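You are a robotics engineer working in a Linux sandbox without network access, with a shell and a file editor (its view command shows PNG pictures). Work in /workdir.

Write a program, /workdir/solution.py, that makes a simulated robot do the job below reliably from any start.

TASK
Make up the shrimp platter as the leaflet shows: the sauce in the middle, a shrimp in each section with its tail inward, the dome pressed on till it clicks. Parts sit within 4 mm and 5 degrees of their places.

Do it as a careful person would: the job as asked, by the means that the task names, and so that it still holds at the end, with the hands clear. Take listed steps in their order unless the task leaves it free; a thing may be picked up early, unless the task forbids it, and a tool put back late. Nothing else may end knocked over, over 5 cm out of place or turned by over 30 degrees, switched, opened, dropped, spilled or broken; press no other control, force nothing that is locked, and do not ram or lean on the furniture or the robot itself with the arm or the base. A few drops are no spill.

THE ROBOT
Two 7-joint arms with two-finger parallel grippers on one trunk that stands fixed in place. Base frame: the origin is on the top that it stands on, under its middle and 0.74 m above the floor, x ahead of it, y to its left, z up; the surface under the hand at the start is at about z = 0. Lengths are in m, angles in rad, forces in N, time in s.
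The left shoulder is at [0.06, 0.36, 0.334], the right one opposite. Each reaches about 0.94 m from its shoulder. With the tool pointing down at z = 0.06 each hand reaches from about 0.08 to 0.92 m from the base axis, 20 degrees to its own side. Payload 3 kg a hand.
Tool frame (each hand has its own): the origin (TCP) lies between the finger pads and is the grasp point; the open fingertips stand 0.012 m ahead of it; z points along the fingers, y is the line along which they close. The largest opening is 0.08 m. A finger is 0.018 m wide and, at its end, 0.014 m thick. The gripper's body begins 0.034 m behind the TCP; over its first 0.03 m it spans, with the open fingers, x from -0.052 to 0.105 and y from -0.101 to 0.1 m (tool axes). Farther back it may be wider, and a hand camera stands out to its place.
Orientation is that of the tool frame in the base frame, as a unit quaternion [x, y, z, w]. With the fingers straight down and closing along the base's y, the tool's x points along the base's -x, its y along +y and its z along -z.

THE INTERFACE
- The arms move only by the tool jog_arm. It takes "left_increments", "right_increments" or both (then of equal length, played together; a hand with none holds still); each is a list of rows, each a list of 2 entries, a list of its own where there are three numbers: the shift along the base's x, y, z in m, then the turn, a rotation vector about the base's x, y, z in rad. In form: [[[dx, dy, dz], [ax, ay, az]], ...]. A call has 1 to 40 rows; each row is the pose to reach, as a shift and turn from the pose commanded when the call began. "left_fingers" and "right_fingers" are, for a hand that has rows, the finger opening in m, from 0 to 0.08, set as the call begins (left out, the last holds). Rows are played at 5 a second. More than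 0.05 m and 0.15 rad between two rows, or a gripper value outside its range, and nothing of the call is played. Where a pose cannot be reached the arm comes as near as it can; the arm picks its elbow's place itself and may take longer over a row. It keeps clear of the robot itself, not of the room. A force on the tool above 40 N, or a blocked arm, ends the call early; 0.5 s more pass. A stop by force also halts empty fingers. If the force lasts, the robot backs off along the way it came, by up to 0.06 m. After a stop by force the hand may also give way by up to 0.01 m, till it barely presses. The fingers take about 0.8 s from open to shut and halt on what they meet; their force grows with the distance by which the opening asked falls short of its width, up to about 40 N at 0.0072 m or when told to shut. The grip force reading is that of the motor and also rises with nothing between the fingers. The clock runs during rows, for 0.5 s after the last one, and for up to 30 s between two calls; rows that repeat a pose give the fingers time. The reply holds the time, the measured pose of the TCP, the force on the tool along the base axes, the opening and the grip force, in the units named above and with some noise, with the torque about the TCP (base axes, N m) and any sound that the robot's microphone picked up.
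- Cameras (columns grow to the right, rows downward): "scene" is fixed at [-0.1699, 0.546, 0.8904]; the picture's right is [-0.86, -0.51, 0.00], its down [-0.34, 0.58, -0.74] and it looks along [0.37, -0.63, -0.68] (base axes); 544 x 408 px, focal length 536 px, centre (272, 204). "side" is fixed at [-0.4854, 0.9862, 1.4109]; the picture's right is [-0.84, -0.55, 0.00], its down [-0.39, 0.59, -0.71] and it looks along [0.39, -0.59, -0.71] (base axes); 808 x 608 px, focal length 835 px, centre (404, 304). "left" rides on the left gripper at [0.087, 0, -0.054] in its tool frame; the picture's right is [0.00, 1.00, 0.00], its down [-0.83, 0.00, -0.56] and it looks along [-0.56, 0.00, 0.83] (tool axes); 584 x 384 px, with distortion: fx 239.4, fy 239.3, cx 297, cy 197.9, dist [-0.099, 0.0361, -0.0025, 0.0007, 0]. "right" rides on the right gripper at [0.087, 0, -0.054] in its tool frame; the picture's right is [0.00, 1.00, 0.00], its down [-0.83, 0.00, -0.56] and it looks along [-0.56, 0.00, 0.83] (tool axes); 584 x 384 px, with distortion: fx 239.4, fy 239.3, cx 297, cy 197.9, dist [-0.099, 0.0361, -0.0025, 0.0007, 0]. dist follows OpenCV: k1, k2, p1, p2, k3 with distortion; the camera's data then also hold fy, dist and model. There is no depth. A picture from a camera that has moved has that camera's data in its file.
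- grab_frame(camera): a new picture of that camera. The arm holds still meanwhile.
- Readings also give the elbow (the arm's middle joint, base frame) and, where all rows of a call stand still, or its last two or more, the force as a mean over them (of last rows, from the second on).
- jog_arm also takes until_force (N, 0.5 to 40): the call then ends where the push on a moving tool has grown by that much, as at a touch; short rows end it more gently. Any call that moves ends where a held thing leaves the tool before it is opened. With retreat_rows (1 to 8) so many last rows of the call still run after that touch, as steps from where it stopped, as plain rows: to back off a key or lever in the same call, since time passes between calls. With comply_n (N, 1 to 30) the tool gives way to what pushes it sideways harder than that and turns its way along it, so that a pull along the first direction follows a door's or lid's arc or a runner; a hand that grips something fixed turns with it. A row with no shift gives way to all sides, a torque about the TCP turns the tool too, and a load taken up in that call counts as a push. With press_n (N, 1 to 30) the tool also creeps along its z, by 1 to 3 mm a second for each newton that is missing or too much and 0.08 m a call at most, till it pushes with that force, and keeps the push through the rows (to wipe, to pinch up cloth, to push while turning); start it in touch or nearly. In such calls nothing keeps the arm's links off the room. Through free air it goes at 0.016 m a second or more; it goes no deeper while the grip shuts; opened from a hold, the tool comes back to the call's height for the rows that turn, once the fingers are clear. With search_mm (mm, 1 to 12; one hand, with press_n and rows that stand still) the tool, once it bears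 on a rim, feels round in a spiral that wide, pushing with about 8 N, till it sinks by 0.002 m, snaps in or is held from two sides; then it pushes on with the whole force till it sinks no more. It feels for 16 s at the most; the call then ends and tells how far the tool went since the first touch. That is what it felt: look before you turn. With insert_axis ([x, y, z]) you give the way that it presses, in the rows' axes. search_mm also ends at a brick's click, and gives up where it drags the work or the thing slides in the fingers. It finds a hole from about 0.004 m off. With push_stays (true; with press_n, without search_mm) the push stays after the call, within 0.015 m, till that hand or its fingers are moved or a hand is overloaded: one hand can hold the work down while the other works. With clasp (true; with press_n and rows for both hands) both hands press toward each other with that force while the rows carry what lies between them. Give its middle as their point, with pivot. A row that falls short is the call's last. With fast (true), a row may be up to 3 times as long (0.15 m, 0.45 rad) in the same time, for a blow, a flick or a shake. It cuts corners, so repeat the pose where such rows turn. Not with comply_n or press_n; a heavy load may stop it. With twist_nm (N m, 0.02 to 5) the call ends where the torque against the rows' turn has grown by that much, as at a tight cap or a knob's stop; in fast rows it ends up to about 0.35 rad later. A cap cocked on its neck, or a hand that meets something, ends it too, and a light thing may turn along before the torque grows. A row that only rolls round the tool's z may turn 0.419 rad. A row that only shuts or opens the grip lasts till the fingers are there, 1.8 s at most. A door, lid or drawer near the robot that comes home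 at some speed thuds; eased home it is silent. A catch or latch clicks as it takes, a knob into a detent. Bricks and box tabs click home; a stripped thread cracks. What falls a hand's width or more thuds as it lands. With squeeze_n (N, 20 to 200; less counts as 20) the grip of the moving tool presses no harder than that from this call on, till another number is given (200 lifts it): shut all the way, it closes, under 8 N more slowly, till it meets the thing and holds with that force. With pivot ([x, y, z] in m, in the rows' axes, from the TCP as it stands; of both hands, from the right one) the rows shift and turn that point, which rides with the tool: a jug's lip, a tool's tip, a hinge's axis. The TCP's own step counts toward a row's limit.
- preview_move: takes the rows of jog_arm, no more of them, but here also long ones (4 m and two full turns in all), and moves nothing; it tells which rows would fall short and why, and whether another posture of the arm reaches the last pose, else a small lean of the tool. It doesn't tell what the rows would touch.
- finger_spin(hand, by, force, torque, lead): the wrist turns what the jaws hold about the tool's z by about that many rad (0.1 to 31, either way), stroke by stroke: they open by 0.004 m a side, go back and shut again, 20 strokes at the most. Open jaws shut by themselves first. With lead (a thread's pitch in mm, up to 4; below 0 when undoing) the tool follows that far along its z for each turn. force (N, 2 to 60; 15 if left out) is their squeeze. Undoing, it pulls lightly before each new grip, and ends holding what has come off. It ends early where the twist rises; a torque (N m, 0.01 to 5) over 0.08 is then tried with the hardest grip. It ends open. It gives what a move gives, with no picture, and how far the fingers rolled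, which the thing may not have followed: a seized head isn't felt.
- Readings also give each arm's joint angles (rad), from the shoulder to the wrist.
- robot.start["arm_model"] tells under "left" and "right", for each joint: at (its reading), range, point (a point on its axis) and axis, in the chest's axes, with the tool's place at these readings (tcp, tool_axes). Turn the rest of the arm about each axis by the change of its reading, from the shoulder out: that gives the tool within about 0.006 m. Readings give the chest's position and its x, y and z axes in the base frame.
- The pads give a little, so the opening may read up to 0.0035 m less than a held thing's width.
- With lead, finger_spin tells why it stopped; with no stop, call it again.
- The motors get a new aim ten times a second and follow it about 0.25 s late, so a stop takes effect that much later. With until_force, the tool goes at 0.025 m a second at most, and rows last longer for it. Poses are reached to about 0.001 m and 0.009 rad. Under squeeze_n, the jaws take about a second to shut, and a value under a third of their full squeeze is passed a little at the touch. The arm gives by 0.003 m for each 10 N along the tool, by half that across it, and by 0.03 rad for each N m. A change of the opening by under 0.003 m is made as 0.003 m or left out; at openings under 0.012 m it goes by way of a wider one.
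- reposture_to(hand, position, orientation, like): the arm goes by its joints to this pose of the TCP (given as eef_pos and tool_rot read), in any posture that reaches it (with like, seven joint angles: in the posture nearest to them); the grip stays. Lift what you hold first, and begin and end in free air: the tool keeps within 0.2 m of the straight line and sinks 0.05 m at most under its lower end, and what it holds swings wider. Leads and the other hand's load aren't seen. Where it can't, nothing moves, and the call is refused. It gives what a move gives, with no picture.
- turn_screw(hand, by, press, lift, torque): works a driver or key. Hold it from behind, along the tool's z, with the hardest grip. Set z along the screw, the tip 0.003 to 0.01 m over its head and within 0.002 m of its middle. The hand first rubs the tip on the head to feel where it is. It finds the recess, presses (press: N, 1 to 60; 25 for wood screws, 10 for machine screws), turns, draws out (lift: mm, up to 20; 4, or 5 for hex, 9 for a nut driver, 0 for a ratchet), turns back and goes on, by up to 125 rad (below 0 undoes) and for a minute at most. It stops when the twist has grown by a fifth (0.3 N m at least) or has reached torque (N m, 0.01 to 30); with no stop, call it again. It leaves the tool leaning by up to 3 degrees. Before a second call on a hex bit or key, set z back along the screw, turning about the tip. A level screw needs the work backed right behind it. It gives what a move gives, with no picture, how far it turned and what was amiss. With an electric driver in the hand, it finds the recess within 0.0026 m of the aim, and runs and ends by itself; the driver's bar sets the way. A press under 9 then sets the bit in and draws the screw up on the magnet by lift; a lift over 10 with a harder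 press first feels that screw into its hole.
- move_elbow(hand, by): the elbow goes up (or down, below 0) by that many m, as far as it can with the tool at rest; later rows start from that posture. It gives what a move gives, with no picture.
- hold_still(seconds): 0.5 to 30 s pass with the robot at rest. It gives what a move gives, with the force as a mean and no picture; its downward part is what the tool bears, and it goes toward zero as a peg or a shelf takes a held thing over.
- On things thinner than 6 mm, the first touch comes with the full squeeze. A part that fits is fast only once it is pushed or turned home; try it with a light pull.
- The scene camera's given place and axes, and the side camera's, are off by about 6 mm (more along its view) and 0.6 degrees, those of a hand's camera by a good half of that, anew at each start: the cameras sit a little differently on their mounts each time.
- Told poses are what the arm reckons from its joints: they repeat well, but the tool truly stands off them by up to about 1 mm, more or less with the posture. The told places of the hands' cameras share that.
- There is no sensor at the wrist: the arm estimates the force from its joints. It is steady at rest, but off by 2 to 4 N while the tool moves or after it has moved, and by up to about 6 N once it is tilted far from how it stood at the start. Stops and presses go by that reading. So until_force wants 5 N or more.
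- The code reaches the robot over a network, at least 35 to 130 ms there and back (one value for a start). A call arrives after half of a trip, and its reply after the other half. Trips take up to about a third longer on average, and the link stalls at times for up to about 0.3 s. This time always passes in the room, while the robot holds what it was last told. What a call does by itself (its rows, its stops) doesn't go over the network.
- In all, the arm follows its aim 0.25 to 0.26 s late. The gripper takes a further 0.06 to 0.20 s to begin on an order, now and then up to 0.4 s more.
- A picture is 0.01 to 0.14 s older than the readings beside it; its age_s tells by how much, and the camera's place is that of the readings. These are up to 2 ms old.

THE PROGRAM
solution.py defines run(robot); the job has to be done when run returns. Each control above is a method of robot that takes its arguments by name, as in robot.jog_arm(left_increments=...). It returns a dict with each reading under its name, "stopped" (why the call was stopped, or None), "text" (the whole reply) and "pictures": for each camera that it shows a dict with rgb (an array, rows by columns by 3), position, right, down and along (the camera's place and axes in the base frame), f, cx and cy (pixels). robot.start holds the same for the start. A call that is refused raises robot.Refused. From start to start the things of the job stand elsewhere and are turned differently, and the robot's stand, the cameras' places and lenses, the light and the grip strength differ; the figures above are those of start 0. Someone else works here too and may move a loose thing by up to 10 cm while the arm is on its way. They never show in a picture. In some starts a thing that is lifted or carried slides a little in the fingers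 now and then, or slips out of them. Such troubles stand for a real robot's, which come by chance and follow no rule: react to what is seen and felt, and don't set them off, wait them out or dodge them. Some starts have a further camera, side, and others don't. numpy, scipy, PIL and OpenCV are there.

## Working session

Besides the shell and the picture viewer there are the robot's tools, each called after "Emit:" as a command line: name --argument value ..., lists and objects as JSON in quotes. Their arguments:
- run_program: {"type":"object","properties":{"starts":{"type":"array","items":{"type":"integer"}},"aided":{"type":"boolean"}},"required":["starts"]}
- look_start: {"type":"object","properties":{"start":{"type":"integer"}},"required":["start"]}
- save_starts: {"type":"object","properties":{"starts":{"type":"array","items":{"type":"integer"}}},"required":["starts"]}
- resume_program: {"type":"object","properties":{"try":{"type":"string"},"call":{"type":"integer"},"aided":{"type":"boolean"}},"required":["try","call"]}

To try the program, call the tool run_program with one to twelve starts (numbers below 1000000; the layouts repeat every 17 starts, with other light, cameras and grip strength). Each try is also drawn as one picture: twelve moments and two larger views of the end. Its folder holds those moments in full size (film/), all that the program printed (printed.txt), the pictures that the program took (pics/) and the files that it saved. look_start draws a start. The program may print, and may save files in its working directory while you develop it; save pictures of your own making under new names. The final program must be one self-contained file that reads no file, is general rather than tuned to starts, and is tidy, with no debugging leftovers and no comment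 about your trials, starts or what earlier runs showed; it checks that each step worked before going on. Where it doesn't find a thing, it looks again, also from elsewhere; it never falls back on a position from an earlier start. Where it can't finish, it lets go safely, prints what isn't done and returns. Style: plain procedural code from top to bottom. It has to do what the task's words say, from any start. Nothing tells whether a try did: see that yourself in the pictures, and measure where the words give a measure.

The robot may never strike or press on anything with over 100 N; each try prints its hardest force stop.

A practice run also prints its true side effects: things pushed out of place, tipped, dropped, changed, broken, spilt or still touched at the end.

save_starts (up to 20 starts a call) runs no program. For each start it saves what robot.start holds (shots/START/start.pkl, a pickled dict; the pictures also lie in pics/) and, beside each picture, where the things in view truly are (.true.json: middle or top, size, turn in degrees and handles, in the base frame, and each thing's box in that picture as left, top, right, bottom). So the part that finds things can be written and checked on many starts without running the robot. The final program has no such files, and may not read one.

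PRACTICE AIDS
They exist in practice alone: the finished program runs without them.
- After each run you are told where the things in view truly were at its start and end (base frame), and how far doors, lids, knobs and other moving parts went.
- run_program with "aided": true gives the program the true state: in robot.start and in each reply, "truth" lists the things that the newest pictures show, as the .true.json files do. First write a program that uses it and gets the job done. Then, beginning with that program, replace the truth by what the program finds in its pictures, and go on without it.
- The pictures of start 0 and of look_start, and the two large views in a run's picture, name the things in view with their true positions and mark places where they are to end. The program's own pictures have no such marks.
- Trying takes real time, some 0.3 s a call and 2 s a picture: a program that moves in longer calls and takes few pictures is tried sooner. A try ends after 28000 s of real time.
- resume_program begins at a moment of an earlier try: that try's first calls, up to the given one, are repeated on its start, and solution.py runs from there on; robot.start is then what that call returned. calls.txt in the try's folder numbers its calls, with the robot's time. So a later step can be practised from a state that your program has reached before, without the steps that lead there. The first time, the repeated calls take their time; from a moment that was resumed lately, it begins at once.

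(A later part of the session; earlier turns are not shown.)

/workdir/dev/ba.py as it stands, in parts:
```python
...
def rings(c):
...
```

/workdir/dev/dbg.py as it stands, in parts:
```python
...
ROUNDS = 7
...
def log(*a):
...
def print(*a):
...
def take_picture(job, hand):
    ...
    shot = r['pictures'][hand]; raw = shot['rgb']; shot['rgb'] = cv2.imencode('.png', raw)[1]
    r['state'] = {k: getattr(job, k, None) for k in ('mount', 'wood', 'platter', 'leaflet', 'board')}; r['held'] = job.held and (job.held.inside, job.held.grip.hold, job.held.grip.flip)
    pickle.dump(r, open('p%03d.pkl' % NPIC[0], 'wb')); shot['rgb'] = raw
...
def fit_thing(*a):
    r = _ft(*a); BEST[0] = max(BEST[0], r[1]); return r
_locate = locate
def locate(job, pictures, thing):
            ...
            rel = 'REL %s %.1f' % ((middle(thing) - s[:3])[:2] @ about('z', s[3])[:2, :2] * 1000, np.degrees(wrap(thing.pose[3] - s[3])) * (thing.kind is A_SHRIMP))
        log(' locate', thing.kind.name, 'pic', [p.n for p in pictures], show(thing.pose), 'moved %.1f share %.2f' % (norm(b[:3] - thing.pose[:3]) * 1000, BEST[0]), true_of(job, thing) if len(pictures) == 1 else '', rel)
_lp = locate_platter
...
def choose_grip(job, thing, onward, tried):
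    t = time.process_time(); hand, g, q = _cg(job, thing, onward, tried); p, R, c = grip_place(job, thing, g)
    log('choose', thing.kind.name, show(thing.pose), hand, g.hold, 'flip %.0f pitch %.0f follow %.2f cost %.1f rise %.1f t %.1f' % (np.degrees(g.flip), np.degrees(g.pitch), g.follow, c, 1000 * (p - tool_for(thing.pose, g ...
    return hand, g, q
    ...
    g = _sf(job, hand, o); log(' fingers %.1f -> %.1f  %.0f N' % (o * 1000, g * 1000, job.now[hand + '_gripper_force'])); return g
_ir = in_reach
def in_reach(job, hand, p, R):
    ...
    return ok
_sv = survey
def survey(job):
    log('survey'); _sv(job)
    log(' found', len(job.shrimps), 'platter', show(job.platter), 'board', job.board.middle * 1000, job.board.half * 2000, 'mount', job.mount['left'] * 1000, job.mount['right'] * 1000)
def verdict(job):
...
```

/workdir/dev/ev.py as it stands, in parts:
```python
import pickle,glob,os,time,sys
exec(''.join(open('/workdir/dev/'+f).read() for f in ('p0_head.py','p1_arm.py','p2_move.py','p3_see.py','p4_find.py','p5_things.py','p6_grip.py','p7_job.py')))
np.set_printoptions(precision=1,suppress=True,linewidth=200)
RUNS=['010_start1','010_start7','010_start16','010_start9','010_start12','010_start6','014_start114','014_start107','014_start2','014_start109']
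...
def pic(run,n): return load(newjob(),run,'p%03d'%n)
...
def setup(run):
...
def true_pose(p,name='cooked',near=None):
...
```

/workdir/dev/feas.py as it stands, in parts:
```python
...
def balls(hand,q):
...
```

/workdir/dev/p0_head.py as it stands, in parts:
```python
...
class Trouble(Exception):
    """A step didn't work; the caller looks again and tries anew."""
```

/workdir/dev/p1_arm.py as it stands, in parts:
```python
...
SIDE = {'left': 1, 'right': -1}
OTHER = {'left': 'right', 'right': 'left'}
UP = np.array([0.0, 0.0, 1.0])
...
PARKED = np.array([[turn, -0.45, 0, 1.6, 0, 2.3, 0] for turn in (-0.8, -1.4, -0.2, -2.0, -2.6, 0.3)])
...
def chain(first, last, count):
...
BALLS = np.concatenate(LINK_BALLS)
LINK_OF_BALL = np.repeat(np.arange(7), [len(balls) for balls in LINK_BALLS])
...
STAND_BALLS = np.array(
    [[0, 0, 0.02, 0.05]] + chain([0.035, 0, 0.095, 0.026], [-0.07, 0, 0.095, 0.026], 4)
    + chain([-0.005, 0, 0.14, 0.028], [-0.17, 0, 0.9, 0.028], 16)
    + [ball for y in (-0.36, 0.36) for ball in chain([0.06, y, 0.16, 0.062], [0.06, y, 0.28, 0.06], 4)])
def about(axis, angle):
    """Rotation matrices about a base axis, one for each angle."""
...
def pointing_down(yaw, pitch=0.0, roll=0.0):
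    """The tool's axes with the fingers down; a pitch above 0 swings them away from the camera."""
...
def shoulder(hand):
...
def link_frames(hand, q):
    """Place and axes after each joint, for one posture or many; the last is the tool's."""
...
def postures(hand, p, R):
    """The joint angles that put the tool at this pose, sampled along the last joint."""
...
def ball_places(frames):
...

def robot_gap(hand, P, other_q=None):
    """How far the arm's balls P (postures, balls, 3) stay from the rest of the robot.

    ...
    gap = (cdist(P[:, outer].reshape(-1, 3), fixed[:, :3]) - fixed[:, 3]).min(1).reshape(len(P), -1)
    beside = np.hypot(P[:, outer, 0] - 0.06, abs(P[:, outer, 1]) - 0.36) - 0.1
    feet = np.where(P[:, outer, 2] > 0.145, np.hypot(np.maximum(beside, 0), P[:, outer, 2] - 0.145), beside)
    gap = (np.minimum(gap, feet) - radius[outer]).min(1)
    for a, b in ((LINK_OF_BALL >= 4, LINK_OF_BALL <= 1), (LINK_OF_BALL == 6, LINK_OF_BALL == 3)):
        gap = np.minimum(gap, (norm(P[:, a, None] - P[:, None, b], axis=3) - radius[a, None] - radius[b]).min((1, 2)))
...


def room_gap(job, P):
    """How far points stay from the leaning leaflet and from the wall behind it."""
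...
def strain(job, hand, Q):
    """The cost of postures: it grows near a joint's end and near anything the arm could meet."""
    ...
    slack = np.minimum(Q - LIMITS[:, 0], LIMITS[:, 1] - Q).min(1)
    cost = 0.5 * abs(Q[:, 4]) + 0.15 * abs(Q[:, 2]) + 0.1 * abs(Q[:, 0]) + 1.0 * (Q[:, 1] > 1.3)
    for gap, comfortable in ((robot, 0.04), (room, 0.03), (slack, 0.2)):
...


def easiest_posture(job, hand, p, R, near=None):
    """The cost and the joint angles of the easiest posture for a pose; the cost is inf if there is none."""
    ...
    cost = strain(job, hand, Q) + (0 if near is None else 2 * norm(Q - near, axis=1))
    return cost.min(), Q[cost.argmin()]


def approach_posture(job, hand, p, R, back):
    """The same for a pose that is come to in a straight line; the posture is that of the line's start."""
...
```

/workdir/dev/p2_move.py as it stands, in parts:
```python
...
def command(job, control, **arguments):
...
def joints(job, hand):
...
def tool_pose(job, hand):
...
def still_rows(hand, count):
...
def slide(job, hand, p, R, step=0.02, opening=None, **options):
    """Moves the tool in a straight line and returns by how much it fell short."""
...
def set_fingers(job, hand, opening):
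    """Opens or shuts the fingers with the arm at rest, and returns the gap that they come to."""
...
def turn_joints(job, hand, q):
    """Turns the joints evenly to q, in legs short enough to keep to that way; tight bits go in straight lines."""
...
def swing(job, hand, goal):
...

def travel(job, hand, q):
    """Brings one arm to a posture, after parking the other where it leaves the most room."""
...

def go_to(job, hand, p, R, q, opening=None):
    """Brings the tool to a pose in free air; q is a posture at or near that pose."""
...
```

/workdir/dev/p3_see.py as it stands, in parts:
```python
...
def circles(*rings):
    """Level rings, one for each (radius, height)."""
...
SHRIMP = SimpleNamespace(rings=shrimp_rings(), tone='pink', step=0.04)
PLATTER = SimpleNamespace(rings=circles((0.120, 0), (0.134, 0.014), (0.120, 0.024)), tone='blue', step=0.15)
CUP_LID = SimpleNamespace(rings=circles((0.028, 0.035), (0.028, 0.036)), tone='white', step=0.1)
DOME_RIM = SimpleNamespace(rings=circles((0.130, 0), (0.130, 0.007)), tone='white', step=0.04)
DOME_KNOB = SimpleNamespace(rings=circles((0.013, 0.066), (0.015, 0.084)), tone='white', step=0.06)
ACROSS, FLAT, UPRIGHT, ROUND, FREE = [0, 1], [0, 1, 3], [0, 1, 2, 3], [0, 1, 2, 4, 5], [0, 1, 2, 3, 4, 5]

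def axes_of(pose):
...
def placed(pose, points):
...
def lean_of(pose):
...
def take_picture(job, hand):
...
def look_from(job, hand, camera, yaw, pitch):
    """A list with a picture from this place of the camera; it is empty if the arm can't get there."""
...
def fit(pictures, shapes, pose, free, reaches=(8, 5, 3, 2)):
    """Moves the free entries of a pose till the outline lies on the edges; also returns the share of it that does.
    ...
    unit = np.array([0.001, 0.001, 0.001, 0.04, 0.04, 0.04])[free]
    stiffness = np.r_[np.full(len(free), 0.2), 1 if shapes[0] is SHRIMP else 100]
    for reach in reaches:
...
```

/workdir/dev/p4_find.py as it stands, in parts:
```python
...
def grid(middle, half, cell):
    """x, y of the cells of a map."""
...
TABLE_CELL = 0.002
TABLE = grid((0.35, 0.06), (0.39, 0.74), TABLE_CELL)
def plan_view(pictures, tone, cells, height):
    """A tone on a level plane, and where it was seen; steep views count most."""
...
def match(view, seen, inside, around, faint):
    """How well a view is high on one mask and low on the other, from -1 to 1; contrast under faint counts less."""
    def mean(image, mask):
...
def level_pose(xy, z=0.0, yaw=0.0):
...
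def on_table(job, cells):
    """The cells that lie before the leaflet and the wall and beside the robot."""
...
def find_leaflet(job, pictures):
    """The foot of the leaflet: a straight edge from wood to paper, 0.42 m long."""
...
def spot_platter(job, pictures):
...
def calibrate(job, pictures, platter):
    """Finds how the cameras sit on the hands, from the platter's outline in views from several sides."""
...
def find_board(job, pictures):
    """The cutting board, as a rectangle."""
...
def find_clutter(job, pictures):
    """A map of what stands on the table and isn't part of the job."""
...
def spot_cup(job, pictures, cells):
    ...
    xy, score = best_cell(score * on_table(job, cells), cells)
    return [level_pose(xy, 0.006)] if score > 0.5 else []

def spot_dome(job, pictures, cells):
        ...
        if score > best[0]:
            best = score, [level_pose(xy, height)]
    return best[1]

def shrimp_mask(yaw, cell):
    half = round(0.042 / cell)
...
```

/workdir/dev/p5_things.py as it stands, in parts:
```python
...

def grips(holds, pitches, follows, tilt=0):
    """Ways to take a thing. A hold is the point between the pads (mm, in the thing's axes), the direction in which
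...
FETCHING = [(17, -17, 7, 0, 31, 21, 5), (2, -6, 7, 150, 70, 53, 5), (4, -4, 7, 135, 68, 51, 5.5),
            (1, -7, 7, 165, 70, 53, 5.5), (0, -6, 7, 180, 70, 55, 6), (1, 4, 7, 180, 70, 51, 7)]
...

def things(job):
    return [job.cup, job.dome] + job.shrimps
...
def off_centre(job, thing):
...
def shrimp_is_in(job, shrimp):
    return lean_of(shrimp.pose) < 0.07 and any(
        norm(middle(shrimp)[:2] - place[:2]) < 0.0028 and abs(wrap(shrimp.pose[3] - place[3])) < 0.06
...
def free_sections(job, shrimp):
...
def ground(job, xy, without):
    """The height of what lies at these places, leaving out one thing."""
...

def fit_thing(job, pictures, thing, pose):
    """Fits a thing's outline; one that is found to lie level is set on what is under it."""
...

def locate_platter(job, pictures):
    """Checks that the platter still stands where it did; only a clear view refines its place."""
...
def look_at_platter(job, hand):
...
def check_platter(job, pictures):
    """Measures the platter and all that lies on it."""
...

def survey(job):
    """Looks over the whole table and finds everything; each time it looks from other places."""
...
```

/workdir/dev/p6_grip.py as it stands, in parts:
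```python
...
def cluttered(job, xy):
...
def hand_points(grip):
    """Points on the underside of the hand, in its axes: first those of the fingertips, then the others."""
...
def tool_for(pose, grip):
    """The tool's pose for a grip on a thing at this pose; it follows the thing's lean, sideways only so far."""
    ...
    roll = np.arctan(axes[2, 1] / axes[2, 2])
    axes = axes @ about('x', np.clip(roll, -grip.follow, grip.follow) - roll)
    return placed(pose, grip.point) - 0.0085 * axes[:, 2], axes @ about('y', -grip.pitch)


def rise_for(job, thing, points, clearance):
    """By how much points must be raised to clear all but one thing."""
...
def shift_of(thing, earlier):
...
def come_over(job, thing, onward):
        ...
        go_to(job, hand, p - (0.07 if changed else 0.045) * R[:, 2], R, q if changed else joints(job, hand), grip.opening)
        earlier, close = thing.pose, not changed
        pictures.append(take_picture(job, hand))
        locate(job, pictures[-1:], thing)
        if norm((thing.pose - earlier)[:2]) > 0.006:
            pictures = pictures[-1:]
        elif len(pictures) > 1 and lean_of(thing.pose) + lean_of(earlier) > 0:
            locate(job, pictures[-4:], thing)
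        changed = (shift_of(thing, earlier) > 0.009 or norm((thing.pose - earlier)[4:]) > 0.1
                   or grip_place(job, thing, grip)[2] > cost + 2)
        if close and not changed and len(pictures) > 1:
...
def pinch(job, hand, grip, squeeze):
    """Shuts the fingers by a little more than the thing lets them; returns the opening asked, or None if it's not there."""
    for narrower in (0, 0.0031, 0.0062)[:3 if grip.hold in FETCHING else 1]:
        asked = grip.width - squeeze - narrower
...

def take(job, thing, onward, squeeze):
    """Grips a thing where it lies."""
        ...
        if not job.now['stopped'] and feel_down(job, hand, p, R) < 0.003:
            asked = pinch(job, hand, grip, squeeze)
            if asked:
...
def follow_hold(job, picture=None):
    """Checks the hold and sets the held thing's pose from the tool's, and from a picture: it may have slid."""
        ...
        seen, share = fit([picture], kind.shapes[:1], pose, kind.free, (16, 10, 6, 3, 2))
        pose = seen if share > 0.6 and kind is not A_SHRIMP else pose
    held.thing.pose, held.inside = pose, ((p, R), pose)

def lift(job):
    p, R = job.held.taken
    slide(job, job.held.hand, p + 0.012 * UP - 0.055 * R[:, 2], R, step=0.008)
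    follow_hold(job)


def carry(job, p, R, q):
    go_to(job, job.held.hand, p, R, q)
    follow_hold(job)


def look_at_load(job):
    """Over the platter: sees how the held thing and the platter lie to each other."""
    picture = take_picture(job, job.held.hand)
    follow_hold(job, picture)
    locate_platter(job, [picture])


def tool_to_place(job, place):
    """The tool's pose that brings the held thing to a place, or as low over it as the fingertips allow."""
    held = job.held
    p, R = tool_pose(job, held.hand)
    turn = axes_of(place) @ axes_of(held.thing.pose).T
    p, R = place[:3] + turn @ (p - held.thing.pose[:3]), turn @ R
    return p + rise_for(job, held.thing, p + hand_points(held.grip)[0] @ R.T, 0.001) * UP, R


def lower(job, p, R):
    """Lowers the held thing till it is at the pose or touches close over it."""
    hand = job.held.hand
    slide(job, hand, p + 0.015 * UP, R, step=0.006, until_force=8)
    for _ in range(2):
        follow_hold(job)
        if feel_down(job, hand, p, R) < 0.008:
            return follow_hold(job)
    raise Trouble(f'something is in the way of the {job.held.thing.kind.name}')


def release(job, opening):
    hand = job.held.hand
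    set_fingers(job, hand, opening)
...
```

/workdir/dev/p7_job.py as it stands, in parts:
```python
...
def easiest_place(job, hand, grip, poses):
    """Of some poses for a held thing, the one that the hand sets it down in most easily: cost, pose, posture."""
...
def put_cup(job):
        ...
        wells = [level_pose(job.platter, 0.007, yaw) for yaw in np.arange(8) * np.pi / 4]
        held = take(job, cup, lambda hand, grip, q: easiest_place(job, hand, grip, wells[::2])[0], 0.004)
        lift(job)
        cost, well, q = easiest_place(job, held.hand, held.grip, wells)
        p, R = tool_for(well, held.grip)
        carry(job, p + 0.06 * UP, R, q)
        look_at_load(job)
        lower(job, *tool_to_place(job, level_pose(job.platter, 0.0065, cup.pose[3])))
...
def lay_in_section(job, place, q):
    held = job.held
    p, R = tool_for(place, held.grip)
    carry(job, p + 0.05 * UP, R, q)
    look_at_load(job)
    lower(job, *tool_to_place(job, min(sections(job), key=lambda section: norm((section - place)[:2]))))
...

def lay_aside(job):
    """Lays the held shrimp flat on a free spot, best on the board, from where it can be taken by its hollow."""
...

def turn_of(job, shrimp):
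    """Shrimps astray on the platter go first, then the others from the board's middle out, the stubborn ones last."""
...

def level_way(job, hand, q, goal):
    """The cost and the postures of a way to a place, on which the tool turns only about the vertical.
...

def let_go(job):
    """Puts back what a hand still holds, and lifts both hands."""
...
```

```bash
cd /workdir/dev; cat > sub.py <<'EOF'
def sub(f,*pairs):
    s=open('/workdir/dev/'+f).read()
    for a,b in zip(pairs[::2],pairs[1::2]):
        assert s.count(a)==1,(f,a,s.count(a))
        s=s.replace(a,b)
    open('/workdir/dev/'+f,'w').write(s)
def cut(f,first,last,new):
    s=open('/workdir/dev/'+f).read(); i=s.index(first); j=s.index(last,i) if last else len(s)
    open('/workdir/dev/'+f,'w').write(s[:i]+new+s[j:])
EOF
python - <<'EOF'
from sub import *
cut('p1_arm.py','def robot_gap','    beside = np.hypot(P[:, outer','''def gap_to(P, balls):
    """How far the outer links of an arm stay from some balls; P holds the arm's own (postures, balls, 3)."""
    outer = LINK_OF_BALL >= 2
    gaps = (cdist(P[:, outer].reshape(-1, 3), balls[:, :3]) - balls[:, 3]).min(1)
    return (gaps.reshape(len(P), -1) - BALLS[outer, 3]).min(1)


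def arm_balls(hand, q=None):
    """An arm with the room that the other leaves round it; with no posture it is a column: it can be turned aside."""
    if q is None:
        return np.array(chain([*shoulder(hand), 0.1], [*shoulder(hand)[:2], 0.7, 0.11], 5))
    return np.c_[ball_places(link_frames(hand, q)), BALLS[:, 3] + 0.03]


def robot_gap(hand, P, other_q=None):
    """How far an arm stays from the stand, the other arm, the arms' feet and itself."""
    radius, outer = BALLS[:, 3], LINK_OF_BALL >= 2
    gap = gap_to(P, np.r_[STAND_BALLS, arm_balls(OTHER[hand], other_q)])
''')
sub('p1_arm.py',"    gap = (np.minimum(gap, feet) - radius[outer]).min(1)\n","    gap = np.minimum(gap, (feet - radius[outer]).min(1))\n",
"cost = 0.5 * abs(Q[:, 4])","cost = 1.0 * abs(Q[:, 4])")
cut('p2_move.py','def travel','def go_to','''def make_room(job, hand, way):
    """Parks the other arm where it leaves the most room for these postures."""
    other = OTHER[hand]
    P = ball_places(link_frames(hand, np.array([joints(job, hand), *way])))
    gaps = np.array([gap_to(P, arm_balls(other, parked)) for parked in PARKED])
    room = np.minimum(gaps[:, 0], 0.02) + np.minimum(gaps[:, 1:].min(1), 0.07)
    there = abs(PARKED - joints(job, other)).max(1) < 0.2
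    best = np.argmax(room + 0.004 * there - 0.0001 * np.arange(len(PARKED)))
    if not there[best]:
        swing(job, other, PARKED[best])


def travel(job, hand, q):
    make_room(job, hand, [q])
    swing(job, hand, q)


''')
sub('p3_see.py',"""PLATTER = Simple""","""UPTURNED = SimpleNamespace(rings=SHRIMP.rings * [1, -1, -1] + 0.016 * UP, tone='pink', step=0.04)
PLATTER = Simple""","circles((0.028, 0.035), (0.028, 0.036))","circles((0.0277, 0.0363), (0.0277, 0.0368))",
"1 if shapes[0] is SHRIMP else 100","1 if shapes[0].tone == 'pink' else 100",
"ACROSS, FLAT, UPRIGHT, ROUND, FREE = [0, 1], [0, 1, 3], [0, 1, 2, 3], [0, 1, 2, 4, 5], [0, 1, 2, 3, 4, 5]",
"# The entries of a pose that a fit may change.\nACROSS, FLAT, ROUND, FREE = [0, 1], [0, 1, 3], [0, 1, 2, 4, 5], [0, 1, 2, 3, 4, 5]")
sub('p4_find.py',"return [level_pose(xy, 0.006)] if score > 0.5 else []","return [SimpleNamespace(kind=A_CUP, pose=level_pose(xy, 0.006))] if score > 0.5 else []",
"best = score, [level_pose(xy, height)]","best = score, [SimpleNamespace(kind=A_DOME, pose=level_pose(xy, height))]")
cut('p4_find.py','def shrimp_mask',None,'''def plan_mask(shape, yaw):
    half = round(0.042 / TABLE_CELL)
    mask = np.zeros((2 * half + 1,) * 2, np.uint8)
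    corners = ((shape.rings @ about('z', yaw).T)[..., 1::-1] / TABLE_CELL + half) * 16
    for k in range(len(corners) - 1):
        cv2.fillConvexPoly(mask, cv2.convexHull(corners[k:k + 2].reshape(-1, 2).astype(np.int32)), 1, shift=4)
    return mask > 0


def spot_shrimps(job, pictures, cells, least=0.55):
    """What looks like a shrimp, either side up, the best first."""
    pink, seen = plan_view(pictures, 'pink', cells, 0.012)
    pink = np.clip(cv2.GaussianBlur(pink, (0, 0), 0.8), -0.1, 0.2)
    ways = [(kind, yaw) for kind in (A_SHRIMP, AN_UPTURNED_SHRIMP) for yaw in np.radians(np.arange(0, 360, 10))]
    score, way = np.zeros(pink.shape), np.zeros(pink.shape, int)
    for k, (kind, yaw) in enumerate(ways):
        mask = plan_mask(kind.shapes[0], yaw)
        around = (ndimage.distance_transform_edt(~mask) < 5) & ~ndimage.binary_dilation(mask)
        alike = match(pink, seen, ndimage.binary_erosion(mask), around, 0.03)
        way[alike > score] = k
        score = np.maximum(score, alike)
    score *= on_table(job, cells)
    found = []
    while score.max() > least:
        peak = np.unravel_index(score.argmax(), score.shape)
        kind, yaw = ways[way[peak]]
        found.append(SimpleNamespace(kind=kind, pose=level_pose(cells[peak], 0.005, yaw)))
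        score[norm(cells - cells[peak], axis=2) < 0.028] = 0
    return found


''')
cut('p5_things.py','def grips','def things','''def grips(use, holds, pitches, follows=(0.26,), tilt=0, flips=(0, np.pi)):
    """Ways to take a thing. A hold is the point between the pads (mm, in the thing's axes), the direction in which
    they close (degrees), the opening to come with and the width there (mm), and its cost."""
    return [SimpleNamespace(use=use, point=np.array([x, y, z]) / 1000, opening=opening / 1000, width=width / 1000,
                            axes=about('z', np.radians(direction - 90)) @ about('x', tilt) @ pointing_down(flip),
                            pitch=np.radians(pitch), follow=follow, clearance=-0.001 if tilt else 0.002,
                            cost=cost + abs(pitch) / 12)
            for x, y, z, direction, opening, width, cost in holds
            for flip in flips for pitch in pitches for follow in follows]


def shrimp_grips(use, side):
    """With one finger in its hollow a shrimp is held exactly, and there is room to let go in a section.

    To take it off the platter the hand tilts, so that the outer finger gets over the rib.
    The other holds only fetch it from where its hollow can't be got at.
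    """
    holds = np.array([(-3.5, 7, 7, 95, 30, 20, 0), (-3.5, 7, 7, 95, 27, 20, 1.5), (17, -17, 7, 0, 31, 21, 5),
                      (2, -6, 7, 150, 70, 53, 5), (4, -4, 7, 135, 68, 51, 5.5), (1, -7, 7, 165, 70, 53, 5.5),
                      (0, -6, 7, 180, 70, 55, 6), (1, 4, 7, 180, 70, 51, 7)]) * [1, side, 1, side, 1, 1, 1]
    return (grips(use, holds[:1], (0, -8, 8), (0.26, 0.12, 0)) + grips(use, holds[1:2], [0], [0.3], tilt=0.1)
            + grips('fetch', holds[2:], (0, -12, 12, -24, 24, -36), (0.26, 0)))


def columns_of(shape):
    return np.c_[shape.rings.mean(1)[:, :2], shape.rings[..., 2].max(1), np.full(len(shape.rings), 0.01)]


# For each kind: how it is spotted and fitted, the lean up to which it counts as level, the height at which it is
# carried, by how much the fingers are asked to squeeze it, its upright columns (x, y, top, radius), and its grips.
A_SHRIMP = SimpleNamespace(
    name='shrimp', spot=spot_shrimps, shapes=[SHRIMP], free=FREE, level=0.08, radius=0.034, middle=0.008,
    carried=0.052, squeeze=0.0035, columns=columns_of(SHRIMP), grips=shrimp_grips('place', 1))
AN_UPTURNED_SHRIMP = SimpleNamespace(**{**vars(A_SHRIMP), **dict(
    shapes=[UPTURNED], level=0, columns=columns_of(UPTURNED),
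    grips=shrimp_grips('fetch', -1) + grips('turn', [(17, 17, 7, 0, 31, 21, -2)], (25, 20), flips=[0]))})
A_CUP = SimpleNamespace(
    name='sauce cup', spot=spot_cup, shapes=[CUP_LID], free=ROUND, level=0.06, radius=0.04, middle=0.018,
    carried=0.036, squeeze=0.004, columns=np.array([[0, 0, 0.038, 0.03]]),
    grips=grips('place', [(0, 0, 21.5, turn, 76, 55, 0) for turn in range(0, 180, 20)], (0, -15, 15, -30)))
A_DOME = SimpleNamespace(
    name='dome', spot=spot_dome, shapes=[DOME_RIM, DOME_KNOB], free=ROUND, level=0.02, radius=0.135, middle=0.042,
    carried=0.055, squeeze=0.008, columns=np.array([[0, 0, 0.066, 0.132], [0, 0, 0.086, 0.018]]),
    grips=grips('place', [(0, 0, 71, turn, 56, 28, 0) for turn in range(0, 180, 30)], (0, -8, -16, 8)))


''')
sub('p5_things.py',"    return lean_of(shrimp.pose) < 0.07 and any(","    return shrimp.kind is A_SHRIMP and lean_of(shrimp.pose) < 0.07 and any(")
cut('p5_things.py','def fit_thing','def locate_platter','''def fit_thing(job, pictures, thing, guess):
    """Fits a thing's outline from a guess: share, kind and pose. One that lies level is set on what is under it."""
    kind = guess.kind
    pose, share = fit(pictures, kind.shapes, guess.pose, kind.free, (12, 8, 5, 3, 2))
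    under = ground(job, placed(pose, kind.columns[:, :3])[:, :2], thing)
    rest = under[abs(under - pose[2]).argmin()]
    if lean_of(pose) < kind.level and abs(rest - pose[2]) < 0.004:
        pose, share = fit(pictures, kind.shapes, level_pose(pose, rest, pose[3]), [k for k in kind.free if k in FLAT], (4, 2))
    return share * (-0.008 < pose[2] < under.max() + 0.015 + 0.03 * (kind is A_DOME) and lean_of(pose) < 1), kind, pose


def locate(job, pictures, thing):
    """Finds a thing anew in close pictures, where it was or near by."""
    found = [fit_thing(job, pictures, thing, thing)]
    if found[0][0] < 0.78:
        cells = grid(thing.pose[:2], [0.11 + thing.kind.radius] * 2, TABLE_CELL)
        others = [other for other in job.shrimps + [job.cup] if other is not thing and thing.kind.name == 'shrimp']
        found += [fit_thing(job, pictures, thing, guess) for guess in thing.kind.spot(job, pictures, cells)
                  if all(norm((guess.pose - other.pose)[:2]) > 0.022 for other in others)]
    share, kind, pose = max(found, key=lambda entry: entry[0])
    if share < 0.63:
        raise Trouble(f'the {kind.name} is not where it was seen')
    thing.kind, thing.pose = kind, pose


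''')
cut('p5_things.py','def survey',None,'''def look_over_table(job):
    """Finds the leaflet and the dome in wide views, which it returns; each time it looks from other places."""
    pictures = []
    for hand, side in SIDE.items():
        for x, y, z, yaw, pitch in ((0.38, 0.1, 0.45, 0, -0.35), (0.36, 0.44, 0.45, 0, -0.35), (0.2, 0.15, 0.4, -0.5, -0.6)):
            change = job.random.uniform(-1, 1, 4) * [0.03, 0.05, 0.02, 0.3] * (job.looks > 0)
            pictures += look_from(job, hand, [x, y * side, z] + change[:3], yaw * side + change[3], pitch)
    job.looks += 1
    job.leaflet = find_leaflet(job, pictures) or job.leaflet
    domes = spot_dome(job, pictures, TABLE)
    if not domes:
        raise Trouble('the dome is not seen')
    job.dome = domes[0]
    return pictures


def find_the_rest(job, pictures):
    """Finds the platter, the board, the cup and the shrimps."""
    job.platter = spot_platter(job, pictures)
    job.board = find_board(job, pictures) or job.board
    cups = spot_cup(job, pictures, TABLE)
    if not (cups and job.board):
        raise Trouble('the sauce cup or the cutting board is not seen')
    job.cup = cups[0]
    close = look_at_platter(job, 'right') + look_at_platter(job, 'left')
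    job.platter = calibrate(job, pictures + close, job.platter)
    job.shrimps = [shrimp for shrimp in spot_shrimps(job, pictures, TABLE, max(0.55, 0.8 - 0.04 * job.looks))
                   if norm((shrimp.pose - job.cup.pose)[:2]) > 0.03][:8]
    job.clutter = find_clutter(job, pictures)
    check_platter(job, close)


''')
sub('p6_grip.py',"""    axes = axes @ about('x', np.clip(roll, -grip.follow, grip.follow) - roll)
    return placed(pose, grip.point) - 0.0085 * axes[:, 2], axes @ about('y', -grip.pitch)
""","""    axes = axes @ about('x', np.clip(roll, -grip.follow, grip.follow) - roll) @ about('y', -grip.pitch)
    return placed(pose, grip.point) - 0.0085 * axes[:, 2], axes
""","[:3 if grip.hold in FETCHING else 1]","[:1 if grip.use == 'place' else 3]",
"def take(job, thing, onward, squeeze):","def take(job, thing, onward):","asked = pinch(job, hand, grip, squeeze)","asked = pinch(job, hand, grip, thing.kind.squeeze)",
"""        earlier, close = thing.pose, not changed
""","""        kind, earlier, close = thing.kind, thing.pose, not changed
""","""        if norm((thing.pose - earlier)[:2]) > 0.006:
""","""        if thing.kind is not kind or norm((thing.pose - earlier)[:2]) > 0.006:
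""","""        changed = (shift_of(thing, earlier) > 0.009 or norm((thing.pose - earlier)[4:]) > 0.1
""","""        changed = (thing.kind is not kind or shift_of(thing, earlier) > 0.009 or norm((thing.pose - earlier)[4:]) > 0.1
""","kind is not A_SHRIMP else pose","kind.name != 'shrimp' else pose")
cut('p6_grip.py','def lift','def look_at_load','''def lift(job):
    (p, R), thing = job.held.taken, job.held.thing
    back = 0.2 * UP - 0.8 * R[:, 2]
    slide(job, job.held.hand, p + back / back[2] * max(0.02, thing.kind.carried - thing.pose[2]), R, step=0.008)
    follow_hold(job)


def level_way(job, hand, q, goal, axes, radius):
    """The cost and the postures of a low, even way to a pose of the tool, for a load of this radius."""
    p, R = link_frames(hand, q)[-1]
    turn = axes @ R.T
    yaw = np.arctan2(turn[1, 0] - turn[0, 1], turn[0, 0] + turn[1, 1])
    rest = Rotation.from_matrix(R.T @ about('z', -yaw) @ axes).as_rotvec()
    best = (np.inf, None)
    for bend in (0, 0.15, -0.15, 0.3, -0.3):
        for turn in (yaw, yaw - 2 * np.pi * np.sign(yaw)):
            parts = np.linspace(0, 1, int(max(norm(goal - p) / 0.06, abs(turn) / 0.4, norm(rest) / 0.2)) + 2)[1:, None]
            points = p + parts * (goal - p) + bend * np.sin(np.pi * parts) * np.cross(UP, goal - p)
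            way = [q]
            for (part,), point in zip(parts, points):
                between = about('z', turn * part) @ R @ Rotation.from_rotvec(rest * part).as_matrix()
                way.append(easiest_posture(job, hand, point, between, way[-1])[1])
                if way[-1] is None:
                    break
            else:
                feet = np.hypot(points[:, 0] - 0.06, abs(points[:, 1]) - 0.36) - 0.1
                gap = np.minimum(feet, room_gap(job, points * [1, 1, 0] + 0.04 * UP)).min() - radius
                cost = strain(job, hand, np.array(way[1:])).mean() + 0.1 * abs(turn) + 200 * max(0.015 - gap, 0)
                if cost < best[0]:
                    best = cost, way[1:]
        if best[0] < 1:
            break
    return best


def carry(job, p, R, q):
    """Carries the held thing low and gently; if there is no such way, the arm swings to the posture q."""
    held = job.held
    way = level_way(job, held.hand, joints(job, held.hand), p, R, held.thing.kind.radius)[1]
    if way:
        make_room(job, held.hand, way)
        for q in way:
            turn_joints(job, held.hand, q)
            follow_hold(job)
    elif q is None:
        raise Trouble(f'there is no way to carry the {held.thing.kind.name}')
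    go_to(job, held.hand, p, R, joints(job, held.hand) if way else q)
    follow_hold(job)


def carry_over(job, place, q):
    held = job.held
    carry(job, *tool_for(level_pose(place, held.thing.kind.carried, place[3]), held.grip), q)


''')
sub('p1_arm.py',"    return cost.min(), Q[cost.argmin()]\n","    return cost.min(), Q[cost.argmin()] if cost.min() < np.inf else None\n")
sub('p7_job.py',"wells[::2])[0], 0.004)","wells[::2])[0])","""        p, R = tool_for(well, held.grip)
        carry(job, p + 0.06 * UP, R, q)
""","""        carry_over(job, well, q)
""","""    p, R = tool_for(place, held.grip)
    carry(job, p + 0.05 * UP, R, q)
""","""    carry_over(job, place, q)
""")
cut('p7_job.py','def lay_aside','def turn_of','''def free_spots(job):
    """Level spots with nothing near them, those between the board's middle and the table's first."""
    around = grid((0, 0), (0.05, 0.05), 0.01).reshape(-1, 2)
    spots = grid((0.32, 0), (0.1, 0.4), 0.02).reshape(-1, 2)
    heights = ground(job, spots[:, None] + around, job.held.thing)
    free = (np.ptp(heights, axis=1) == 0) & (heights[:, 0] < 0.01) & ~cluttered(job, spots)
    return sorted(np.c_[spots, heights[:, 0]][free], key=lambda spot: norm(spot[:2] - job.board.middle / 2 - [0.16, 0]))[::3]


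def lay_aside(job):
    """Lays the held shrimp flat on a free spot, where it is easy to get at."""
    held, shrimp = job.held, job.held.thing
    for spot in free_spots(job):
        yaws = job.random.uniform(0, np.pi / 4) + np.arange(8) * np.pi / 4
        poses = [level_pose(spot, spot[2], yaw) for yaw in yaws]
        handy = [pose for pose in poses if any(easiest_place(job, held.hand, grip, [pose])[0] < 2
                                               for grip in shrimp.kind.grips if grip.use == 'turn')]
        cost, pose, q = easiest_place(job, held.hand, held.grip, handy or poses)
        if cost < 3:
            break
    else:
        raise Trouble('there is no free spot to lay a shrimp on')
    carry_over(job, pose, q)
    follow_hold(job, take_picture(job, held.hand))
    p, R = tool_pose(job, held.hand)
    points = np.r_[placed(shrimp.pose, shrimp.kind.shapes[0].rings.reshape(-1, 3)), p + hand_points(held.grip)[0] @ R.T]
    lower(job, p + (pose[2] + 0.001 - points[:, 2].min()) * UP, R)
    release(job, held.grip.opening)
    shrimp.pose = pose


def turn_over(job):
    """Turns the held shrimp on past its edge, low over a free spot, and lets it tip onto its right side."""
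    held, hand = job.held, job.held.hand
    underside = np.array([[0, 0, -1], [0.8, 0, -0.6], [-0.8, 0, -0.6], [0, 0.8, -0.6], [0, -0.8, -0.6]])
    options = []
    for spot in free_spots(job)[:12]:
        for yaw in np.arange(12) * np.pi / 6:
            p, R = spot + 0.058 * UP, pointing_down(yaw, -1.53)
            cost, q = approach_posture(job, hand, p, R, 0.07 * UP)
            if cost < np.inf:
                P = ball_places(link_frames(hand, q)) - 0.07 * UP
                low = (P[:, None] + underside * BALLS[:, 3, None, None])[P[:, 2] < 0.2].reshape(-1, 3)
                if not (rise_for(job, held.thing, low, 0.003) or cluttered(job, low[:, :2]).any() or low[:, 1].min() < -0.6):
                    options.append((cost + 0.4 * norm(q - joints(job, hand)), p, R, q))
    if not options:
        raise Trouble('there is no room to turn a shrimp over')
    _, p, R, q = min(options, key=lambda option: option[0])
    carry(job, p + 0.07 * UP, R, q)
    slide(job, hand, p, R, step=0.005, until_force=10)
    set_fingers(job, hand, 0.04)
    job.held = None
    slide(job, hand, p + 0.09 * UP, R)
    shrimp = held.thing
    shrimp.kind, shrimp.pose = A_SHRIMP, level_pose(p, p[2] - 0.058, np.arctan2(R[1, 2], R[0, 2]) - np.pi / 2)


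def put_shrimp(job, shrimp):
    """Takes a shrimp and brings it one step on: into a section if the grip allows that."""
    places, known = free_sections(job, shrimp), {}

    def best_section(hand, grip):
        key = hand, grip.pitch, grip.axes.tobytes()
        if grip.use == 'place' and key not in known:
            known[key] = easiest_place(job, hand, grip, places)
        return known[key] if grip.use == 'place' else (np.inf, None, None)
    held = take(job, shrimp, lambda hand, grip, q: min(best_section(hand, grip)[0], 4) * (grip.use != 'turn'))
    lift(job)
    follow_hold(job, take_picture(job, held.hand))
    cost, place, q = best_section(held.hand, held.grip)
    up_in_hand = axes_of(shrimp.pose)[:, 2] @ tool_pose(job, held.hand)[1]
    if held.grip.use == 'turn':
        turn_over(job)
    elif cost < np.inf and up_in_hand @ tool_for(place, held.grip)[1][2] > np.cos(0.14):
        lay_in_section(job, place, q)
    else:
        lay_aside(job)


''')
cut('p7_job.py','def level_way','def let_go','''def dome_way(job, hand, q, place):
    """The cost of carrying the dome from a posture to over a place, and the tool's pose there."""
    R = link_frames(hand, q)[-1][1]
    p = level_pose(place, A_DOME.carried + 0.071)[:3] - 0.0085 * R[:, 2]
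    best = (np.inf, p, R)
    for turn in (0, -0.6, 0.6, -1.2, 1.2):
        cost = level_way(job, hand, q, p, about('z', turn) @ R, A_DOME.radius)[0]
        if cost < best[0]:
            best = cost, p, about('z', turn) @ R
        if cost < 1:
            break
    return best


def take_dome(job, place):
    take(job, job.dome, lambda hand, grip, q: dome_way(job, hand, q, place)[0])


def carry_dome(job, place):
    """Lifts the held dome, levels it and carries it over a place."""
    hand, dome = job.held.hand, job.dome
    if dome.pose[2] < A_DOME.carried - 0.015:
        lift(job)
    slide(job, hand, *tool_to_place(job, level_pose(dome.pose, A_DOME.carried, dome.pose[3])))
    follow_hold(job)
    carry(job, *dome_way(job, hand, joints(job, hand), place)[1:], None)


def put_dome_back(job):
    carry_dome(job, job.dome_place)
    lower(job, *tool_to_place(job, level_pose(job.dome_place, 0, job.dome.pose[3])))
    release(job, job.held.grip.opening)


def dome_sits(job, height):
    return off_centre(job, job.dome) < 0.004 and lean_of(job.dome.pose) < 0.04 and job.dome.pose[2] < height


def set_dome_on(job):
    """The dome goes on the filled platter and stays in the hand."""
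    job.dome_place = job.dome.pose
    take_dome(job, job.platter)
    carry_dome(job, job.platter)
    look_at_load(job)
    lower(job, *tool_to_place(job, level_pose(job.platter, 0.014, job.dome.pose[3])))


def press_dome(job):
    """Presses the held dome down till it clicks, lets go and looks at how it sits."""
    held = job.held
    p, R = tool_pose(job, held.hand)
    for force in (26, 30):
        if not job.clicked:
            command(job, 'jog_arm', **still_rows(held.hand, 15), press_n=force, insert_axis=[0, 0, -1])
            job.clicked = 'snap' in job.now.get('heard', '')
    slide(job, held.hand, p, R)
    release(job, held.grip.opening)
    locate(job, [take_picture(job, held.hand)], job.dome)
    if not (job.clicked and dome_sits(job, 0.018)):
        raise Trouble('the dome has not clicked home')


''')
cut('p7_job.py','def run',None,'''def make_up_platter(job):
    """Does what is left of the job, as the table looks now."""
    pictures = look_over_table(job)
    if job.dome_place is not None and off_centre(job, job.dome) < 0.26:
        take_dome(job, job.dome_place)
        if not dome_sits(job, 0.022):
            put_dome_back(job)
            raise Trouble('the dome lay askew')
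    else:
        find_the_rest(job, pictures)
        put_cup(job)
        put_shrimps(job)
        set_dome_on(job)
    press_dome(job)


def run(robot):
    job = SimpleNamespace(robot=robot, now=robot.start, random=np.random.default_rng(0), looks=0, tried=[],
                          wood={}, mount={hand: np.zeros(6) for hand in SIDE}, held=None, clicked=False,
                          board=None, cup=None, shrimps=[], dome=None, dome_place=None,
                          leaflet=SimpleNamespace(foot=np.array([0.48, 0, 0]), yaw=0.0, half_width=1.0))
    for hand, side in SIDE.items():
        p, R = tool_pose(job, hand)
        slide(job, hand, np.array([0.42, side * max(0.25, side * p[1]), 0.4]), R, step=0.04)
    for _ in range(ROUNDS):
        try:
            make_up_platter(job)
            print('The shrimp platter is made up and its dome has clicked home.')
            return
        except (Trouble, robot.Refused) as trouble:
            print(f'{trouble}; looking again')
            let_go(job)
    print('Not done:', '; '.join(still_to_do(job) + ['the dome is not pressed home']))
''')
sub('dbg.py',"BEST[0] = max(BEST[0], r[1])","BEST[0] = max(BEST[0], r[0])","hand, g.hold, 'flip %.0f pitch %.0f follow %.2f cost %.1f rise %.1f t %.1f' % (np.degrees(g.flip),","hand, g.use, g.point * 1000, 'op %.0f dir %.0f pitch %.0f follow %.2f cost %.1f rise %.1f t %.1f' % (g.opening * 1000, np.degrees(np.arctan2(g.axes[1, 1], g.axes[0, 1])),",
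"(job.held.inside, job.held.grip.hold, job.held.grip.flip)","(job.held.inside, job.held.thing.kind.name, job.held.thing.kind is AN_UPTURNED_SHRIMP)",
"""_sv = survey
def survey(job):
    log('survey'); _sv(job)""","""_sv = find_the_rest
def find_the_rest(job, pictures):
    log('survey'); _sv(job, pictures)""","len(job.shrimps), 'platter'","len(job.shrimps), 'upturned', sum(s.kind is not A_SHRIMP for s in job.shrimps), 'platter'",
"log(' locate', thing.kind.name,","log(' locate', thing.kind.name + 'UP' * (thing.kind is AN_UPTURNED_SHRIMP),",
"_ir = in_reach","""_lw = level_way
def level_way(job, *a):
    r = _lw(job, *a)
    if job.held and (r[0] > 1): log('  way cost %.1f' % r[0], len(r[1] or []))
    return r
_ir = in_reach""")
EOF
./mk.sh dbg.py
cat > t.py <<'EOF'
exec(open('ev.py').read())
import re
# handedness: survey and close fits
for run in RUNS:
    job,S=setup(run); t=time.time()
    F=spot_shrimps(job,S,TABLE,0.7); T=job.g('cooked')
    print(run,[('U' if f.kind is not A_SHRIMP else 's')+('' if min(norm(f.pose[:2]-o['centre'][:2]) for o in T)<0.012 else '!') for f in F],'%.1f'%(time.time()-t))
run='017_start2'; out=[]
for n in [int(m) for m in re.findall(r'locate shrimp pic \[(\d+)\]',open(f'/workdir/runs/{run}/log.txt').read())][::2]:
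    p=pic(run,n); T=true_pose(p); out.append(round(max(fit([p],[UPTURNED],level_pose(T,T[2],T[3]+a),FREE,(12,8,5,3,2))[1] for a in (np.pi,np.pi+.3,np.pi-.3)),2))
print(np.array(out).tolist())
EOF
python t.py
```

```text
010_start1 ['s', 's', 's', 's', 's', 's', 's', 's'] 4.1
010_start7 ['s', 's', 's', 's', 's', 's', 's', 's'] 4.2
010_start16 ['s', 's', 's', 's', 's', 's', 's', 's'] 4.0
010_start9 ['s', 's', 's', 's', 's', 's', 'U', 's'] 3.9
010_start12 ['s', 's', 's', 's', 's', 's', 's', 's'] 4.3
010_start6 ['s', 's', 's', 's', 's', 's', 's', 's', 's!'] 4.7
014_start114 ['s', 's', 's', 's', 's', 's', 's', 's'] 3.8
014_start107 ['s', 's', 's', 's', 's', 's', 's', 's'] 4.0
014_start2 ['s', 's', 's', 's', 's', 's', 's', 's', 'U!'] 5.0
014_start109 ['s', 's', 's', 's', 's', 's', 's', 's'] 5.0
[0.6, 0.54, 0.45, 0.57, 0.56, 0.5, 0.53, 0.47, 0.52, 0.65, 0.61, 0.53, 0.55, 0.56, 0.53, 0.5, 0.55, 0.54, 0.46, 0.47, 0.53, 0.53]
```

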